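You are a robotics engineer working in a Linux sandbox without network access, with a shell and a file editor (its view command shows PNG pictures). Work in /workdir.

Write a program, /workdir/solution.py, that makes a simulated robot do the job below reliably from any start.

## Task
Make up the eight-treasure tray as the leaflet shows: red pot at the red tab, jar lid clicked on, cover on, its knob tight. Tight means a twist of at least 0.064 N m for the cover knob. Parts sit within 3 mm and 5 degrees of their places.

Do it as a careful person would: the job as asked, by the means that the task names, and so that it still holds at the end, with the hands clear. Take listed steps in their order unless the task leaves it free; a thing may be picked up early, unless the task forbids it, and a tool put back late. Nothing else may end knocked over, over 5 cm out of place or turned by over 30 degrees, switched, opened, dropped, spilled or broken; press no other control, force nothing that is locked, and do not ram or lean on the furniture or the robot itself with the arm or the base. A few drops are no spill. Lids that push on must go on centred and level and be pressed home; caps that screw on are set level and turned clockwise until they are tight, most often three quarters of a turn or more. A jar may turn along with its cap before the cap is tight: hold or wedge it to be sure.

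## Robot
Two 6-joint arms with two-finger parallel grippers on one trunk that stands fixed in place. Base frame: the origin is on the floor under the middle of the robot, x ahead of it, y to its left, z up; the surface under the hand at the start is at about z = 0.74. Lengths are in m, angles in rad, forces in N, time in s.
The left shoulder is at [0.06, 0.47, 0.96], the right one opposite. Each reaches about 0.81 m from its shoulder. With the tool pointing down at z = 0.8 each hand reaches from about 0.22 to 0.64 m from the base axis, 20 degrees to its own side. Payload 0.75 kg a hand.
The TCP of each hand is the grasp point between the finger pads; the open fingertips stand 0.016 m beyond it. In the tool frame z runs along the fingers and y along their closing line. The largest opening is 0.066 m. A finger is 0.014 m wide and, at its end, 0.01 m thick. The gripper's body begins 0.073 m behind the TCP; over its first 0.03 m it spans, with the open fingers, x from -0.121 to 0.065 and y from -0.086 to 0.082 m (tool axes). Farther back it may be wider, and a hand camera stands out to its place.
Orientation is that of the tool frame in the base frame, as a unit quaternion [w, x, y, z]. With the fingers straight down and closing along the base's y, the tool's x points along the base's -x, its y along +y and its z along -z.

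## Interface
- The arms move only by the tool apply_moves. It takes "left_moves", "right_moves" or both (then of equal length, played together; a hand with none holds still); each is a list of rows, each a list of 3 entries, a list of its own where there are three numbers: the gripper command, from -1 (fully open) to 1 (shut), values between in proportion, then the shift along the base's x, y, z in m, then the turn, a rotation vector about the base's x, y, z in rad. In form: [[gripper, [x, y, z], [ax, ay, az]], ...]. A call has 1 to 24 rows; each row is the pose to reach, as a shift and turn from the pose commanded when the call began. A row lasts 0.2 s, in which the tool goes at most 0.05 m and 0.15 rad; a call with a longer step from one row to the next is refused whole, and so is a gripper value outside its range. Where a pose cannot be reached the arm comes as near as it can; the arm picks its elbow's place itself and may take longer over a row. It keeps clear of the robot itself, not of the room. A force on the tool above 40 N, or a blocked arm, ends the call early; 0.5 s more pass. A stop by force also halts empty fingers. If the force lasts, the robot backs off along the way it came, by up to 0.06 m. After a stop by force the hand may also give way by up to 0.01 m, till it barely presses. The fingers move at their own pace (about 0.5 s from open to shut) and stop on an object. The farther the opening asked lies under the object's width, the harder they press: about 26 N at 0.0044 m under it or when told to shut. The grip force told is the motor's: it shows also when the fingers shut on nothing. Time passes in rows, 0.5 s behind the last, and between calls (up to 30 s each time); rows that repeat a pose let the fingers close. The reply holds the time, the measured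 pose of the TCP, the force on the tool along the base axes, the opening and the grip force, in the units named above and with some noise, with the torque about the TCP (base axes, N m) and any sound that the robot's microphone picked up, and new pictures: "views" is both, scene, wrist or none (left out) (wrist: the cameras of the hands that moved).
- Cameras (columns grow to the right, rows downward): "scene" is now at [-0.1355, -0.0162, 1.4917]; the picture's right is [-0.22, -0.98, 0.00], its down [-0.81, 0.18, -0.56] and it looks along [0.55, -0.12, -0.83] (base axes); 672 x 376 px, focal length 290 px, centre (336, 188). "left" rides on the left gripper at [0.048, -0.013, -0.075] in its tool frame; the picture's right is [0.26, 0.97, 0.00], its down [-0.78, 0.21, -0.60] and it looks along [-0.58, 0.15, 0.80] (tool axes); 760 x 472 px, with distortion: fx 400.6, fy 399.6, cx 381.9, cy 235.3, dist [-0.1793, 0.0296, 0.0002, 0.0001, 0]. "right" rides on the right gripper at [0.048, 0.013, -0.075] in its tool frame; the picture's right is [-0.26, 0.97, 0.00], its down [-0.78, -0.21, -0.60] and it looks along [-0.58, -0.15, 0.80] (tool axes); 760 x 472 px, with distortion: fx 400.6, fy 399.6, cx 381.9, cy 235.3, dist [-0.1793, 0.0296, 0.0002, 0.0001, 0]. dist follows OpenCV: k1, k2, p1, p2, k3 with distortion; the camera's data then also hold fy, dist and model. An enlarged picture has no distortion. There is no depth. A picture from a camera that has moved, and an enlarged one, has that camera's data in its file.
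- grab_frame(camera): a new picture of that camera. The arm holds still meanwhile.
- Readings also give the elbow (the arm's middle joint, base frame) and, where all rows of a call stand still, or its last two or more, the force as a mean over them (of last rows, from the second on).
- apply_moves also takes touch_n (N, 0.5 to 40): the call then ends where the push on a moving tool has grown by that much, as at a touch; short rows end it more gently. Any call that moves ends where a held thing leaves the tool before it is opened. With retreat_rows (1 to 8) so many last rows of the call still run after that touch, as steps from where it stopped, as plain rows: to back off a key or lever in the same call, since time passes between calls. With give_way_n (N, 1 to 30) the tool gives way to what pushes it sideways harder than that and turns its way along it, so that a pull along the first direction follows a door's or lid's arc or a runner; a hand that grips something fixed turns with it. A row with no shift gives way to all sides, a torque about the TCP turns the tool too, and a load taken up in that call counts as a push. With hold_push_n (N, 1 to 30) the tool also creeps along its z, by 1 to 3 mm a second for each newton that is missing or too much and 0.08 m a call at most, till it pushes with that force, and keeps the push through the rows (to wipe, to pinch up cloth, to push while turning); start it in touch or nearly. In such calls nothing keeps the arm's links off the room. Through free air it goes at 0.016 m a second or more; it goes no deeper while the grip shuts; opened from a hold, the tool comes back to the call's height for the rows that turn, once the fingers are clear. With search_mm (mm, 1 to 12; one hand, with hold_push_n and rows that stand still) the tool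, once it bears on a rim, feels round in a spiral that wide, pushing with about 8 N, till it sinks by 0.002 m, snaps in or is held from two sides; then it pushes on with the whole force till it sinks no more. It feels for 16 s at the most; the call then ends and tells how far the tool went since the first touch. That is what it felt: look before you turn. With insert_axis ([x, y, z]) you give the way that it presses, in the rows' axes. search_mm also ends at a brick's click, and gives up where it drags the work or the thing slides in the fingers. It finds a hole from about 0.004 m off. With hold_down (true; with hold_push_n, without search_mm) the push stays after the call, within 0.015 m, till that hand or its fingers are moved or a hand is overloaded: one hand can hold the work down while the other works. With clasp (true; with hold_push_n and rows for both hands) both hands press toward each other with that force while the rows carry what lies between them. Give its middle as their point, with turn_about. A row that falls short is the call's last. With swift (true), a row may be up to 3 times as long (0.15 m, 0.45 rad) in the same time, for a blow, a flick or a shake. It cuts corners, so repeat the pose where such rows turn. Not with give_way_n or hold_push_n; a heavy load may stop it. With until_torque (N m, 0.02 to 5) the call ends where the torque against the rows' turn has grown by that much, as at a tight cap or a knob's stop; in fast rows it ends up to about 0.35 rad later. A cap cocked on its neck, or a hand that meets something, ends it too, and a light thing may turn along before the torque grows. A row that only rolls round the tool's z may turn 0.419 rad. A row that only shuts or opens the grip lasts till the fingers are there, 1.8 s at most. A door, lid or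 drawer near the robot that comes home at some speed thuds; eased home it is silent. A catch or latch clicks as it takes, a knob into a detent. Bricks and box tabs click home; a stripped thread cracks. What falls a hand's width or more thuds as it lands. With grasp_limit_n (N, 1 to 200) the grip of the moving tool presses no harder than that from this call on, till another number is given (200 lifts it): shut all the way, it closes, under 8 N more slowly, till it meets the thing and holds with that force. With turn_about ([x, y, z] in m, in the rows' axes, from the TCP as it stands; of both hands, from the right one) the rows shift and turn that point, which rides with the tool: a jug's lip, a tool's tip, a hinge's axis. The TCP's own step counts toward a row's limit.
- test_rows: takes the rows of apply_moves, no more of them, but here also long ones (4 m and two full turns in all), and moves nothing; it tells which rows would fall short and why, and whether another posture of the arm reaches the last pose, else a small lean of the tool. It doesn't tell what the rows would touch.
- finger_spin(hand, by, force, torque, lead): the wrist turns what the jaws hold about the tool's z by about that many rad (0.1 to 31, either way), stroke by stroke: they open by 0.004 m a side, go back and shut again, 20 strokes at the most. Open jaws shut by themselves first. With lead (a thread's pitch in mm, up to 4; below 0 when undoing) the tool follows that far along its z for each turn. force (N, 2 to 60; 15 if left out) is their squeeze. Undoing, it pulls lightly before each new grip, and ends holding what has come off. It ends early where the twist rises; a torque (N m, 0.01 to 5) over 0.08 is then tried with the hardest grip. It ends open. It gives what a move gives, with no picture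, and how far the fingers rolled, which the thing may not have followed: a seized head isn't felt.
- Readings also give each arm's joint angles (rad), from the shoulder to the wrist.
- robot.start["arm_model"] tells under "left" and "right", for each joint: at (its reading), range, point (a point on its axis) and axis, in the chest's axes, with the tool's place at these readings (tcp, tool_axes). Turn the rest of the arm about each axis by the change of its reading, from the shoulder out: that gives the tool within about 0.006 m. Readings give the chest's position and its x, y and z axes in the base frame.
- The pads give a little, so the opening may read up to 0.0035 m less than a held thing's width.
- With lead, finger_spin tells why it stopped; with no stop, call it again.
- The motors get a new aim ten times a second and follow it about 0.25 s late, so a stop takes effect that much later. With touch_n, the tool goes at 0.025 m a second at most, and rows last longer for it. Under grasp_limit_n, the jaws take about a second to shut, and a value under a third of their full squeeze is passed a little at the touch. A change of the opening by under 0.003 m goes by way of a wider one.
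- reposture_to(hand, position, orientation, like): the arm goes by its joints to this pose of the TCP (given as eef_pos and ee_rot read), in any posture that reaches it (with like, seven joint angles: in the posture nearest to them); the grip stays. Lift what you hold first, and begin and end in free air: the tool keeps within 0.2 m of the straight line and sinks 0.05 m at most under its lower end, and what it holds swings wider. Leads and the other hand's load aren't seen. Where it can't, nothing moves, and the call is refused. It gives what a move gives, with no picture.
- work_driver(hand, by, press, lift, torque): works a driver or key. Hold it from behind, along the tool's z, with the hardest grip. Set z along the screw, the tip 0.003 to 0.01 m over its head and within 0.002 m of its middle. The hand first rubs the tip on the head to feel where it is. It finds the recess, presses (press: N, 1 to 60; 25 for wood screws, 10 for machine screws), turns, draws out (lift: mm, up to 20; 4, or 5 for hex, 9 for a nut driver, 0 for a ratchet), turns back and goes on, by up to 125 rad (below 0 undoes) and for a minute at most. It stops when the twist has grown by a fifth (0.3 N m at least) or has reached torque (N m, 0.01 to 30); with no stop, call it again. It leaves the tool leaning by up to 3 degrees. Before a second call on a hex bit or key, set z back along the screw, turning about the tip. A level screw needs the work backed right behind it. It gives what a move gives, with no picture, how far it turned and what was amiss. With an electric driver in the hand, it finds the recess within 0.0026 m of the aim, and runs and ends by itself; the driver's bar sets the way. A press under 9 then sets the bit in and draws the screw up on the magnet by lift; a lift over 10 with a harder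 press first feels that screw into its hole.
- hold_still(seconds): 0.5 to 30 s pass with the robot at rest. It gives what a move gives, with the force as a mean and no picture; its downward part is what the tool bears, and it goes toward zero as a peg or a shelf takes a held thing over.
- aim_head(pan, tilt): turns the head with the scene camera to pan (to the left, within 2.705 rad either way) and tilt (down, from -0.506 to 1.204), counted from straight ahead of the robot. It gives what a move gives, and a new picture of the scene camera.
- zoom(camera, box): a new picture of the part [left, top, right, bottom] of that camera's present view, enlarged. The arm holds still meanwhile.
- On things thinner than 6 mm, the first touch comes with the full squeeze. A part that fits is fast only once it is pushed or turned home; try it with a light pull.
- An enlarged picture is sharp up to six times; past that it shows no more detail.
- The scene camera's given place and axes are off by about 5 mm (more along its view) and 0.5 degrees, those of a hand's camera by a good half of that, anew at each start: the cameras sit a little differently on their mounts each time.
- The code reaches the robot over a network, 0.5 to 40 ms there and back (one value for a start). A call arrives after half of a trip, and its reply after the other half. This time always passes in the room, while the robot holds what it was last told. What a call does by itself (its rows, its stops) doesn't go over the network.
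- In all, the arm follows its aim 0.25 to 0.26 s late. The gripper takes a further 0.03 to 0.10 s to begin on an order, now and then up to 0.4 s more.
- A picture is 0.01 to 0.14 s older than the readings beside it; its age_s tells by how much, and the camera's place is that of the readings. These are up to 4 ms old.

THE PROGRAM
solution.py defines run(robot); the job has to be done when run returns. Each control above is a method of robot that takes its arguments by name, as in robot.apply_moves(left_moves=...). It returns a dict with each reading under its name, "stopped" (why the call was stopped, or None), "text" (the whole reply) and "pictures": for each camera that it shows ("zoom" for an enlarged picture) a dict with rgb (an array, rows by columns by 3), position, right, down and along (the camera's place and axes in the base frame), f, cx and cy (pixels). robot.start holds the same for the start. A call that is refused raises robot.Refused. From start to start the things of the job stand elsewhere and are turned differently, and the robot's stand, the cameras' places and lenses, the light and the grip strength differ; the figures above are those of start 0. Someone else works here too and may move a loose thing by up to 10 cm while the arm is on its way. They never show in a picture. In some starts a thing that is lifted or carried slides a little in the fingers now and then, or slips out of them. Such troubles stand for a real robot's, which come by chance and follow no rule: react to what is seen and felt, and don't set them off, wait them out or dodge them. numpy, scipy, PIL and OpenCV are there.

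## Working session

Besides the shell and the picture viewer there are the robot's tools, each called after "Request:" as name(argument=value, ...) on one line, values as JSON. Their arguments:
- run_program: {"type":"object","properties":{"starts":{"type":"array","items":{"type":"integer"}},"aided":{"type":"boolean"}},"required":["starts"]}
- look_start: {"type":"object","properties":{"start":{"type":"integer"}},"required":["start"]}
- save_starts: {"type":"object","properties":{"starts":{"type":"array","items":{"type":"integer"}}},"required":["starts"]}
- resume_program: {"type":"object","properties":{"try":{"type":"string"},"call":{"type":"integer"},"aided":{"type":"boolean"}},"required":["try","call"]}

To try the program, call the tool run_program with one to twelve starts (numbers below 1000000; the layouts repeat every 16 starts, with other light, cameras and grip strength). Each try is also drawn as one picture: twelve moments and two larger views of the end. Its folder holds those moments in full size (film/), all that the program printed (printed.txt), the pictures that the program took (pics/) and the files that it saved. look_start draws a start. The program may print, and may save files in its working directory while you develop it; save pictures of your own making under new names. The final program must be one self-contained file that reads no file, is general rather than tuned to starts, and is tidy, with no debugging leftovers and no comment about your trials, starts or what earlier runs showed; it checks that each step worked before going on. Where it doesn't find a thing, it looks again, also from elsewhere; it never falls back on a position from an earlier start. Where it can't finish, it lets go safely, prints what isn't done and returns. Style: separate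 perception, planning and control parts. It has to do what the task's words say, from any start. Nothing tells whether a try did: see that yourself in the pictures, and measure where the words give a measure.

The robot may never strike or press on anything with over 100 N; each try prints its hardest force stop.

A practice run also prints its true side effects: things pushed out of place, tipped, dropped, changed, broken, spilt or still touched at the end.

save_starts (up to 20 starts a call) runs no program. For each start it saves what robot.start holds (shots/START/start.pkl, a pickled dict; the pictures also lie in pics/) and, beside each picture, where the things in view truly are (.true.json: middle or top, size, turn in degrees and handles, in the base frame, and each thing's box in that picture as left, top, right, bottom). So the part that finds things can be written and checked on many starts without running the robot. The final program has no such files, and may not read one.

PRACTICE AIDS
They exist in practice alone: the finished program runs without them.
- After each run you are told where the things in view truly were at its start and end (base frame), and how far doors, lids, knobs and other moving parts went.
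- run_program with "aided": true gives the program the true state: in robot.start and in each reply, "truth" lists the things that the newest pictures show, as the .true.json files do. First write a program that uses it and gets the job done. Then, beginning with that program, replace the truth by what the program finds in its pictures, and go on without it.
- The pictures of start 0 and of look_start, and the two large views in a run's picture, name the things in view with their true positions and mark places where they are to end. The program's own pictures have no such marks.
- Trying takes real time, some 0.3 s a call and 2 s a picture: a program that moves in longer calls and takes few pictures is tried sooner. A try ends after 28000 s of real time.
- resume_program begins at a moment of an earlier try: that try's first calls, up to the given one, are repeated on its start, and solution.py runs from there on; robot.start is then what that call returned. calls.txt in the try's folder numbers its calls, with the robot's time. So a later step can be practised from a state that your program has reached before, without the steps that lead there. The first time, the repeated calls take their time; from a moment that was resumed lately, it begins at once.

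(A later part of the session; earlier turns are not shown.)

```bash
cd /workdir; ls -la . src dev tmp runs | head -120; wc -l src/*.py dev/*.py
```

```text
.:
total 48
drwxr-xr-x  9 agent agent 4096 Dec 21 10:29 .
drwxr-xr-x 22 root  root  4096 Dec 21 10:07 ..
drwxr-xr-x  2 agent agent 4096 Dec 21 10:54 dev
drwxr-xr-x  2 agent agent 4096 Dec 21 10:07 pics
drwxr-xr-x 24 agent agent 4096 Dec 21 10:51 runs
drwxr-xr-x 18 agent agent 4096 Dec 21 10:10 shots
-rw-r--r--  1 agent agent 8644 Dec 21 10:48 solution.py
drwxr-xr-x  2 agent agent 4096 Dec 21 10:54 src
drwxr-xr-x  3 agent agent 4096 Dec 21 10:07 start0
drwxr-xr-x  2 agent agent 4096 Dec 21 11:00 tmp

dev:
total 120
drwxr-xr-x 2 agent agent 4096 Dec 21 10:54 .
drwxr-xr-x 9 agent agent 4096 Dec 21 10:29 ..
-rw-r--r-- 1 agent agent 2789 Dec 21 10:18 base.py
-rw-r--r-- 1 agent agent 1525 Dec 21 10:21 base2.py
-rw-r--r-- 1 agent agent  552 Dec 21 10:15 e2.py
-rw-r--r-- 1 agent agent 1450 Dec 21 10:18 e3.py
-rw-r--r-- 1 agent agent 1652 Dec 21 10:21 e4.py
-rw-r--r-- 1 agent agent  591 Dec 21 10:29 g1.py
-rw-r--r-- 1 agent agent 1812 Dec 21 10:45 g10.py
-rw-r--r-- 1 agent agent 1794 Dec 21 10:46 g11.py
-rw-r--r-- 1 agent agent 1873 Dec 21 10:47 g12.py
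-rw-r--r-- 1 agent agent 1359 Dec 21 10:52 g13.py
-rw-r--r-- 1 agent agent 1065 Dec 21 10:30 g2.py
-rw-r--r-- 1 agent agent 2111 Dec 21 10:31 g3.py
-rw-r--r-- 1 agent agent 1533 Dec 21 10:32 g4.py
-rw-r--r-- 1 agent agent  854 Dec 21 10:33 g5.py
-rw-r--r-- 1 agent agent  618 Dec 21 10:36 g6.py
-rw-r--r-- 1 agent agent 1551 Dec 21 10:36 g7.py
-rw-r--r-- 1 agent agent 1165 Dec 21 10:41 g8.py
-rw-r--r-- 1 agent agent  674 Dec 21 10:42 g9.py
-rw-r--r-- 1 agent agent 8681 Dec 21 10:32 geo.py
-rw-r--r-- 1 agent agent 3712 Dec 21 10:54 geo2.py
-rw-r--r-- 1 agent agent 1414 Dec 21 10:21 kin.py
-rw-r--r-- 1 agent agent  898 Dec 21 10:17 mont.py
-rw-r--r-- 1 agent agent 1753 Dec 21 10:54 s1.py
-rw-r--r-- 1 agent agent 1630 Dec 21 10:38 x1.py
-rw-r--r-- 1 agent agent 1911 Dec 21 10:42 x2.py
-rw-r--r-- 1 agent agent 2564 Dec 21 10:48 x3.py

runs:
total 96
drwxr-xr-x 24 agent agent 4096 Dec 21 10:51 .
drwxr-xr-x  9 agent agent 4096 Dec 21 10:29 ..
drwxr-xr-x  4 agent agent 4096 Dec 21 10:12 002_start0
drwxr-xr-x  4 agent agent 4096 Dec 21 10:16 003_start0
drwxr-xr-x  4 agent agent 4096 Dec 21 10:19 004_start0
drwxr-xr-x  4 agent agent 4096 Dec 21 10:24 005_start0
drwxr-xr-x  4 agent agent 4096 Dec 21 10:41 006_start1
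drwxr-xr-x  4 agent agent 4096 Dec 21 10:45 007_start1
drwxr-xr-x  4 agent agent 4096 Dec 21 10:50 008_start0
drwxr-xr-x  4 agent agent 4096 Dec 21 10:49 008_start1
drwxr-xr-x  4 agent agent 4096 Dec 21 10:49 008_start2
drwxr-xr-x  4 agent agent 4096 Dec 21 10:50 008_start3
drwxr-xr-x  4 agent agent 4096 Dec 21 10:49 008_start4
drwxr-xr-x  4 agent agent 4096 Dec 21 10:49 008_start5
drwxr-xr-x  4 agent agent 4096 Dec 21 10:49 008_start6
drwxr-xr-x  4 agent agent 4096 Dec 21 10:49 008_start7
drwxr-xr-x  4 agent agent 4096 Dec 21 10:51 009_start10
drwxr-xr-x  4 agent agent 4096 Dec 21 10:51 009_start11
drwxr-xr-x  4 agent agent 4096 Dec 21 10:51 009_start12
drwxr-xr-x  4 agent agent 4096 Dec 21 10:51 009_start13
drwxr-xr-x  4 agent agent 4096 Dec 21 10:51 009_start14
drwxr-xr-x  4 agent agent 4096 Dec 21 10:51 009_start15
drwxr-xr-x  4 agent agent 4096 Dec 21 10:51 009_start8
drwxr-xr-x  4 agent agent 4096 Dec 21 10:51 009_start9

src:
total 60
drwxr-xr-x 2 agent agent  4096 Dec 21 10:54 .
drwxr-xr-x 9 agent agent  4096 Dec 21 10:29 ..
-rw-r--r-- 1 agent agent  2946 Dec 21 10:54 00_head.py
-rw-r--r-- 1 agent agent  3504 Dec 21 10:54 05_chain.py
-rw-r--r-- 1 agent agent  4986 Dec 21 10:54 10_shapes.py
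-rw-r--r-- 1 agent agent  4523 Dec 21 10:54 15_models.py
-rw-r--r-- 1 agent agent 16341 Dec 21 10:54 20_vision.py
-rw-r--r-- 1 agent agent  3322 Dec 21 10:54 22_things.py
-rw-r--r-- 1 agent agent  4891 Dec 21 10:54 24_search.py

tmp:
total 14852
drwxr-xr-x 2 agent agent    4096 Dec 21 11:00 .
drwxr-xr-x 9 agent agent    4096 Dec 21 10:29 ..
-rw-r--r-- 1 agent agent     457 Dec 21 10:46 M0.pkl
-rw-r--r-- 1 agent agent  682446 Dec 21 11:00 a.png
-rw-r--r-- 1 agent agent 2302904 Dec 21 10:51 b.png
-rw-r--r-- 1 agent agent 1266066 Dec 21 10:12 c.png
-rw-r--r-- 1 agent agent   27553 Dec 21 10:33 g4.pkl
-rw-r--r-- 1 agent agent  337850 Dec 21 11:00 h0.png
-rw-r--r-- 1 agent agent  344236 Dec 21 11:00 h8.png
-rw-r--r-- 1 agent agent 2967807 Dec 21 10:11 m0.png
-rw-r--r-- 1 agent agent 2981823 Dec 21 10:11 m1.png
-rw-r--r-- 1 agent agent    1023 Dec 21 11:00 o1
-rw-r--r-- 1 agent agent    1025 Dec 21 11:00 o2
-rw-r--r-- 1 agent agent  265483 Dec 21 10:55 survey0.pkl
-rw-r--r-- 1 agent agent  265483 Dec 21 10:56 survey1.pkl
-rw-r--r-- 1 agent agent  265483 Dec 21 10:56 survey10.pkl
-rw-r--r-- 1 agent agent  265483 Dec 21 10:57 survey11.pkl
-rw-r--r-- 1 agent agent  265324 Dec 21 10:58 survey12.pkl
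-rw-r--r-- 1 agent agent  265483 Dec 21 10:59 survey13.pkl
-rw-r--r-- 1 agent agent  265324 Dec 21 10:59 survey14.pkl
-rw-r--r-- 1 agent agent  265483 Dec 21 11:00 survey15.pkl
-rw-r--r-- 1 agent agent  265483 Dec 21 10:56 survey2.pkl
-rw-r--r-- 1 agent agent  265483 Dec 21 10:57 survey3.pkl
-rw-r--r-- 1 agent agent  265324 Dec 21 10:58 survey4.pkl
-rw-r--r-- 1 agent agent  265483 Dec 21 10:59 survey5.pkl
-rw-r--r-- 1 agent agent  265483 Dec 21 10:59 survey6.pkl
-rw-r--r-- 1 agent agent  265324 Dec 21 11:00 survey7.pkl
-rw-r--r-- 1 agent agent  265324 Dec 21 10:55 survey8.pkl
-rw-r--r-- 1 agent agent  265483 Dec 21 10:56 survey9.pkl
  113 src/00_head.py
   62 src/05_chain.py
  102 src/10_shapes.py
   79 src/15_models.py
  308 src/20_vision.py
   66 src/22_things.py
   95 src/24_search.py
   53 dev/base.py
   31 dev/base2.py
   17 dev/e2.py
   34 dev/e3.py
   38 dev/e4.py
   11 dev/g1.py
   35 dev/g10.py
   30 dev/g11.py
   32 dev/g12.py
   19 dev/g13.py
   14 dev/g2.py
   39 dev/g3.py
   27 dev/g4.py
   17 dev/g5.py
   13 dev/g6.py
   28 dev/g7.py
   16 dev/g8.py
   10 dev/g9.py
  143 dev/geo.py
   69 dev/geo2.py
   30 dev/kin.py
   15 dev/mont.py
   30 dev/s1.py
   33 dev/x1.py
   37 dev/x2.py
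   47 dev/x3.py
 1693 total
```

```bash
cd /workdir; cat src/00_head.py src/05_chain.py src/10_shapes.py src/15_models.py
```

```text
"""Makes up the eight-treasure tray: jar, lid, eight pots, cover and knob, in the leaflet's order.

Parts of this file: geometry, models of the things, perception, planning, control and the job itself.
Poses are 4 x 4 matrices in the base frame; lengths are in m and angles in rad.
"""
import functools
import itertools

import cv2
import numpy as np
from scipy.spatial import ConvexHull
from scipy.spatial.transform import Rotation

DEG = np.pi / 180
UP = np.array([0.0, 0.0, 1.0])
DOWN = np.diag([-1.0, 1.0, -1.0])
TABLE_Z = 0.74


class Trouble(Exception):
    """A step cannot be done."""


# ======================================================================================================
# Geometry
# ======================================================================================================

def rot_x(angle):
    c, s = np.cos(angle), np.sin(angle)
    return np.array([[1, 0, 0], [0, c, -s], [0, s, c]])


def rot_y(angle):
    c, s = np.cos(angle), np.sin(angle)
    return np.array([[c, 0, s], [0, 1, 0], [-s, 0, c]])


def rot_z(angle):
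    c, s = np.cos(angle), np.sin(angle)
    return np.array([[c, -s, 0], [s, c, 0], [0, 0, 1]])


def rot_of(vector):
    return cv2.Rodrigues(np.asarray(vector, float))[0]


def vector_of(rotation):
    return Rotation.from_matrix(rotation).as_rotvec()


def pose_of(place=(0, 0, 0), rotation=None):
    pose = np.eye(4)
    pose[:3, 3] = place
    if rotation is not None:
        pose[:3, :3] = rotation
    return pose


def inverse(pose):
    return pose_of(-pose[:3, :3].T @ pose[:3, 3], pose[:3, :3].T)


def carry(pose, points):
    """Points of a pose's own frame, in the frame that the pose is given in."""
    return np.asarray(points) @ pose[:3, :3].T + pose[:3, 3]


def shifted(pose, shift):
    return pose_of(pose[:3, 3] + shift, pose[:3, :3])


def raised(pose, height):
    return shifted(pose, height * UP)


def turned(pose, angle):
    """A pose turned about the upright through its own origin."""
    return pose_of(pose[:3, 3], rot_z(angle) @ pose[:3, :3])


def standing(place, yaw):
    return pose_of([place[0], place[1], TABLE_Z], rot_z(yaw))


def twisted(pose, twist, pivot):
    """A pose after a shift (twist[:3]) and a turn about a pivot (twist[3:]), both along the base axes."""
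    turn = rot_of(twist[3:])
    return pose_of(pivot + twist[:3] + turn @ (pose[:3, 3] - pivot), turn @ pose[:3, :3])


def twist_between(start, end):
    return np.r_[end[:3, 3] - start[:3, 3], vector_of(end[:3, :3] @ start[:3, :3].T)]


def yaw_of(pose):
    return np.arctan2(pose[1, 0] - pose[0, 1], pose[0, 0] + pose[1, 1])


def tilt_of(pose):
    return np.arccos(np.clip(pose[2, 2], -1, 1))


def wrapped(angle, period=2 * np.pi):
    return (angle + period / 2) % period - period / 2


def unit(vectors):
    return vectors / np.maximum(np.linalg.norm(vectors, axis=-1, keepdims=True), 1e-12)


def length(vector):
    return float(np.linalg.norm(vector))


# ======================================================================================================
# Kinematics
# ======================================================================================================

class Chain:
    """One arm's links. Joints: waist, shoulder, elbow, forearm roll, wrist pitch and wrist roll."""

    UPPER_ARM, ELBOW_SET, FOREARM, HAND = np.hypot(0.3, 0.06), np.arctan2(0.06, 0.3), 0.3, 0.1997
    LONGEST_SPAN = 0.6
    TOOL_AXES = np.array([[0.0, 0, 1], [0, 1, 0], [-1, 0, 0]])
    LOW = np.array([-3.05, -1.81, 0.035, -3.05, 0.0, -3.05])
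    HIGH = np.array([3.05, 1.22, 3.10, 3.05, 2.19, 3.05])
    MARGINS = np.array([0.1, 0.08, 0.5, 0.2, 0.35, 0.15])

    def __init__(self, side, start):
        self.shoulder = np.add(start["chest position"], start["arm_model"][side]["point"][1])
        self.senses = np.array([1, 1, 1, 1, 1, 1] if side == "right" else [-1, 1, 1, -1, 1, -1])

    def from_reading(self, angles):
        return self.senses * np.delete(angles, 2)

    def as_reading(self, joints):
        return np.insert(self.senses * joints, 2, 0.0)

    def links(self, joints):
        """A point on each joint's axis, the axes, and the tool's pose."""
        waist = rot_z(joints[0])
        upper = waist @ rot_y(joints[1] + self.ELBOW_SET)
        forearm = waist @ rot_y(joints[1] + joints[2] - np.pi / 2) @ rot_x(joints[3])
        hand = forearm @ rot_y(joints[4]) @ rot_x(joints[5])
        elbow = self.shoulder + self.UPPER_ARM * upper[:, 2]
        wrist = elbow + self.FOREARM * forearm[:, 0]
        return (np.array([self.shoulder, self.shoulder, elbow, wrist, wrist, wrist]),
                np.array([UP, waist[:, 1], waist[:, 1], forearm[:, 0], forearm[:, 1], hand[:, 0]]),
                pose_of(wrist + self.HAND * hand[:, 0], hand @ self.TOOL_AXES))

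    def pose(self, joints):
        return self.links(joints)[2]

    def jacobian(self, joints):
        points, axes, pose = self.links(joints)
        return np.vstack([np.cross(axes, pose[:3, 3] - points).T, axes.T])

    def solve(self, poses):
        """The joints for one tool pose or an array of them; beyond its reach the arm comes as near as it may."""
        wrist = poses[..., :3, 3] - self.HAND * poses[..., :3, 2] - self.shoulder
        span = np.clip(np.linalg.norm(wrist, axis=-1), 0.05, self.LONGEST_SPAN)
        waist = np.arctan2(wrist[..., 1], wrist[..., 0])
        rise = np.arcsin(unit(wrist)[..., 2])
        corner = [np.arccos(np.clip((a * a + span * span - b * b) / (2 * a * span), -1, 1))
                  for a, b in ((self.UPPER_ARM, self.FOREARM), (self.FOREARM, self.UPPER_ARM))]
        shoulder, pitch = np.pi / 2 - rise - corner[0] - self.ELBOW_SET, corner[1] - rise
        cw, sw, cp, sp = np.cos(waist), np.sin(waist), np.cos(pitch), np.sin(pitch)
        forearm = np.stack([cw * cp, sw * cp, -sp, -sw, cw, 0 * cw, cw * sp, sw * sp, cp], axis=-1)
        hand = forearm.reshape(*waist.shape, 3, 3) @ poses[..., :3, :3] @ self.TOOL_AXES.T
        return np.stack([waist, shoulder, pitch - shoulder + np.pi / 2, np.arctan2(hand[..., 1, 0], -hand[..., 2, 0]),
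                         np.arccos(np.clip(hand[..., 0, 0], -1, 1)), np.arctan2(hand[..., 0, 1], hand[..., 0, 2])], axis=-1)

    def leeway(self, joints):
        """How far the joints are from their ends, a stretched elbow and a straight wrist; below 0 they are too near."""
        return (np.minimum(joints - self.LOW, self.HIGH - joints) - self.MARGINS).min(axis=-1)

# ======================================================================================================
# Models: convex solids, with the edges by which they show in a picture
# ======================================================================================================

def along_edge(start, end, spacing):
    count = max(1, int(length(end - start) / spacing))
    return start + np.outer((np.arange(count) + 0.5) / count, end - start)


class Solid:
    """A convex body. With a paint, its outline is looked for; without one it only hides what is behind it."""

    def __init__(self, corners, paint=None, shows=None, spacing=0.0025):
        hull = ConvexHull(corners)
        self.corners, self.paint = hull.points[hull.vertices], paint
        self.planes = hull.equations[np.unique(hull.equations.round(6) + 0.0, axis=0, return_index=True)[1]]
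        self.centre = (self.corners.min(axis=0) + self.corners.max(axis=0)) / 2
        self.radius = np.linalg.norm(self.corners - self.centre, axis=1).max()
        rows = []
        for face, neighbours in enumerate(hull.neighbors if paint else []):
            for other in neighbours[neighbours > face]:
                normals = hull.equations[[face, other], :3]
                start, end = hull.points[np.intersect1d(hull.simplices[face], hull.simplices[other])]
                if normals[0] @ normals[1] < 0.99999 and (shows is None or shows(start, end)):
                    rows += [[point, unit(end - start), *normals] for point in along_edge(start, end, spacing)]
        self.edges = np.array(rows).reshape(-1, 4, 3)

    def outline(self, eye):
        """Point, direction and inward direction of the edges that bound the solid as seen from an eye."""
        facing = np.einsum("nkj,nj->nk", self.edges[:, 2:], eye - self.edges[:, 0])
        edges = self.edges[facing[:, 0] * facing[:, 1] < 0]
        return np.stack([edges[:, 0], edges[:, 1], -unit(edges[:, 2] + edges[:, 3])], axis=1)

    def cuts(self, starts, ends, margin=0.0):
        """Which of the straight lines from starts to ends pass through the solid, grown by a margin."""
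        ends = np.broadcast_to(ends, starts.shape)
        run = ends - starts
        share = np.clip(np.einsum("nj,nj->n", self.centre - starts, run) / np.einsum("nj,nj->n", run, run), 0, 1)
        near = np.linalg.norm(starts + share[:, None] * run - self.centre, axis=1) < self.radius + abs(margin)
        if near.any():
            height = starts[near] @ self.planes[:, :3].T + self.planes[:, 3] - margin
            slope = run[near] @ self.planes[:, :3].T
            slope[np.abs(slope) < 1e-12] = 1e-12
            crossing = -height / slope
            enter = np.where(slope < 0, crossing, 0).max(axis=1)
            leave = np.where(slope > 0, crossing, 1).min(axis=1)
            near[near] = np.maximum(enter, 0) < np.minimum(leave, 1)
        return near


class Border:
    """The border of a level face that is lighter than what lies next to it.

    The corners run counterclockwise round the face as seen from above. With `fold`, the face ends at a wall that
    goes down, and the border counts only where that wall is in sight.
    """

    def __init__(self, corners, paint, fold=False, closed=True, spacing=0.0025):
        corners = np.asarray(corners, float)
        pairs = zip(corners, np.roll(corners, -1, axis=0) if closed else corners[1:])
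        self.edges = np.array([[point, unit(end - start), np.cross(UP, unit(end - start))]
                               for start, end in pairs for point in along_edge(start, end, spacing)])
        self.paint, self.fold = paint, fold

    def outline(self, eye):
        sight = unit(eye - self.edges[:, 0])
        shown = sight[:, 2] > 0.12
        if self.fold:
            shown &= np.einsum("nj,nj->n", sight, self.edges[:, 2]) < -0.15
        return self.edges[shown]


class Shape:
    def __init__(self, solids, borders=(), clear=False):
        self.solids, self.borders, self.clear = list(solids), list(borders), clear
        self.hull = Solid(np.vstack([solid.corners for solid in self.solids]))


def ring(radius, z, count=40):
    angles = np.arange(count) * 2 * np.pi / count
    return np.stack([radius * np.cos(angles), radius * np.sin(angles), np.full(count, z)], axis=1)


def octagon(apothem, z):
    return ring(apothem / np.cos(np.pi / 8), z, 8) @ rot_z(np.pi / 8).T


def turned_body(profile, count=40):
    return np.vstack([ring(radius, z, count) for radius, z in profile])


def box(xs, ys, zs):
    return np.array(list(itertools.product(xs, ys, zs)), float)


def octagon_walls(section, paint, shown_above=-1.0):
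    """The eight sides of an octagonal ring with a convex section of (apothem, z) corners."""
    side = np.array([[a, sign * a * np.tan(np.pi / 8), z] for a, z in section for sign in (-1, 1)])
    return [Solid(side @ rot_z(k * np.pi / 4).T, paint, lambda a, b: length(a - b) > 0.02 and a[2] > shown_above, 0.004)
            for k in range(8)]


# Each thing's origin lies on the table under its middle. A pot's x points to its narrow end, the tray's to its tab.

POT_ORDER = ("red", "teal", "orange", "purple", "yellow", "blue", "pink", "green")  # counterclockwise from the tab
TRAY_FLOOR, TRAY_LEDGE, TRAY_RIDGE, TRAY_LIP = 0.005, 0.020, 0.0198, 0.029
TRAY_TAB = box((0.121, 0.131), (-0.012, 0.012), (0.008,))
POT_RADIUS = 0.0703
JAR_TOP, LID_HEIGHT, LID_SEAT = 0.046, 0.012, 0.038
COVER_DISC, COVER_STUD = 0.044, 0.053


def pot_shape(paint):
    def wedge(half_length, half_width):
        narrow = half_width - 2 * half_length * np.tan(np.pi / 8)
        return np.array([[half_length, -narrow, 0.032], [half_length, narrow, 0.032],
                         [-half_length, half_width, 0.032], [-half_length, -half_width, 0.032]])

    top, window = wedge(0.037, 0.04185), wedge(0.031, 0.03287)
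    fin = np.vstack([box((-0.0195, 0.0045), (-0.006, 0.006), (0.032, 0.0487)),
                     box((-0.0187, 0.0037), (-0.0052, 0.0052), (0.0495,))])
    sills = [Border(window[a] + np.outer(span, window[b] - window[a]), paint, closed=False)
             for a, b, span in ((2, 1, (0.05, 0.85)), (0, 3, (0.15, 0.95)), (3, 2, (0.05, 0.38)), (3, 2, (0.62, 0.95)))]
    return Shape([Solid(np.vstack([top, top * [1, 1, 0]]), paint), Solid(fin, paint)], [Border(top, paint, fold=True), *sills])


def tray_shape():
    def ridge(middle):
        return [(middle - 0.0015, TRAY_FLOOR), (middle - 0.0015, TRAY_RIDGE - 0.003), (middle, TRAY_RIDGE),
                (middle + 0.0015, TRAY_RIDGE - 0.003), (middle + 0.0015, TRAY_FLOOR)]

    lip = [(0.1126, TRAY_LEDGE), (0.1126, 0.0266), (0.1114, 0.0286), (0.1088, 0.0286), (0.1085, 0.0283), (0.1085, TRAY_LEDGE)]
    divider = np.array([[x, y, z] for x in (0.0357, 0.1164) for y, z in ridge(0)])
    return Shape([Solid(np.vstack([octagon(0.1175, 0), octagon(0.1175, 0.004)]), "black", lambda a, b: a[2] + b[2] < 0.001, 0.004),
                  *octagon_walls([(a, z) for a in (0.1085, 0.1175) for z in (0.004, TRAY_LEDGE)], "black", TRAY_LEDGE - 0.001),
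                  *octagon_walls(lip, "gold", TRAY_LEDGE + 0.001), *octagon_walls(ridge(0.0305), "gold", TRAY_FLOOR + 0.001),
                  *[Solid(divider @ rot_z((k + 0.5) * np.pi / 4).T, "gold",
                          lambda a, b: length(a - b) > 0.03 and a[2] > TRAY_FLOOR + 0.002, 0.004) for k in range(8)]])


def cover_shape():
    return Shape([*octagon_walls([(a, z) for a in (0.1126, 0.1166) for z in (0.0417, 0.0423)], "gold"),
                  *octagon_walls([(a, z) for a in (0.1161, 0.1166) for z in (0, 0.003)], "gold"),
                  Solid(turned_body([(0.0153, 0.0417), (0.0148, COVER_DISC)], 32), "gold"),
                  Solid(turned_body([(0.003, COVER_DISC), (0.003, COVER_STUD - 0.0012), (0.002, COVER_STUD)], 16), "gold", None, 0.001)],
                 clear=True)


def jar_shape():
    return Shape([Solid(turned_body([(0.0255, 0), (0.0275, 0.002), (0.0275, 0.036), (0.0255, 0.038)]), "white"),
                  Solid(turned_body([(0.024, 0.038), (0.024, JAR_TOP)]), "white")],
                 [Border(ring(0.024, JAR_TOP), "white"), Border(ring(0.021, JAR_TOP)[::-1], "white")])


def lid_shape():
    return Shape([Solid(turned_body([(0.0285, 0), (0.0285, 0.010), (0.0279, 0.0114), (0.0265, LID_HEIGHT)]), "gold")])


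def knob_shape():
    return Shape([Solid(turned_body([(0.0135, 0.008), (0.0145, 0.009), (0.0145, 0.025), (0.0135, 0.026)], 24), "red"),
                  Solid(turned_body([(0.01, 0), (0.01, 0.008)], 24), "gold")])


# The gripper, in the tool frame.

WIDEST_GAP = 0.066
FINGERTIP = np.array([0.0033, 0.0, 0.0167])
FINGER_SECTIONS = (((-0.0017, 0.0083), (0.0, 0.0017), 0.0167), ((-0.0152, 0.016), (0.0037, 0.0185), -0.022),
                   ((-0.019, 0.032), (0.005, 0.027), -0.042), ((-0.022, 0.030), (0.007, 0.030), -0.068))
HAND_BLOCKS = (((-0.035, 0.035), (-0.086, 0.086), (-0.105, -0.073)), ((-0.121, 0.065), (-0.025, 0.025), (-0.135, -0.073)),
               ((-0.035, 0.035), (-0.04, 0.04), (-0.22, -0.1)))
HAND_SOLIDS = [Solid(box(*block)) for block in HAND_BLOCKS]


@functools.lru_cache(None)
def finger_shape(gap):
    """Both fingers at an opening; only their ends are looked for in pictures."""
    sections = [box(xs, ys, (z,)) + [0, gap / 2, 0] for xs, ys, z in FINGER_SECTIONS]
    return Shape(Solid(np.vstack(sections[k:k + 2]) * [1, side, 1], None if k else "black", lambda a, b: max(a[2], b[2]) > 0, 0.001)
                 for k in range(len(sections) - 1) for side in (1, -1))
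```

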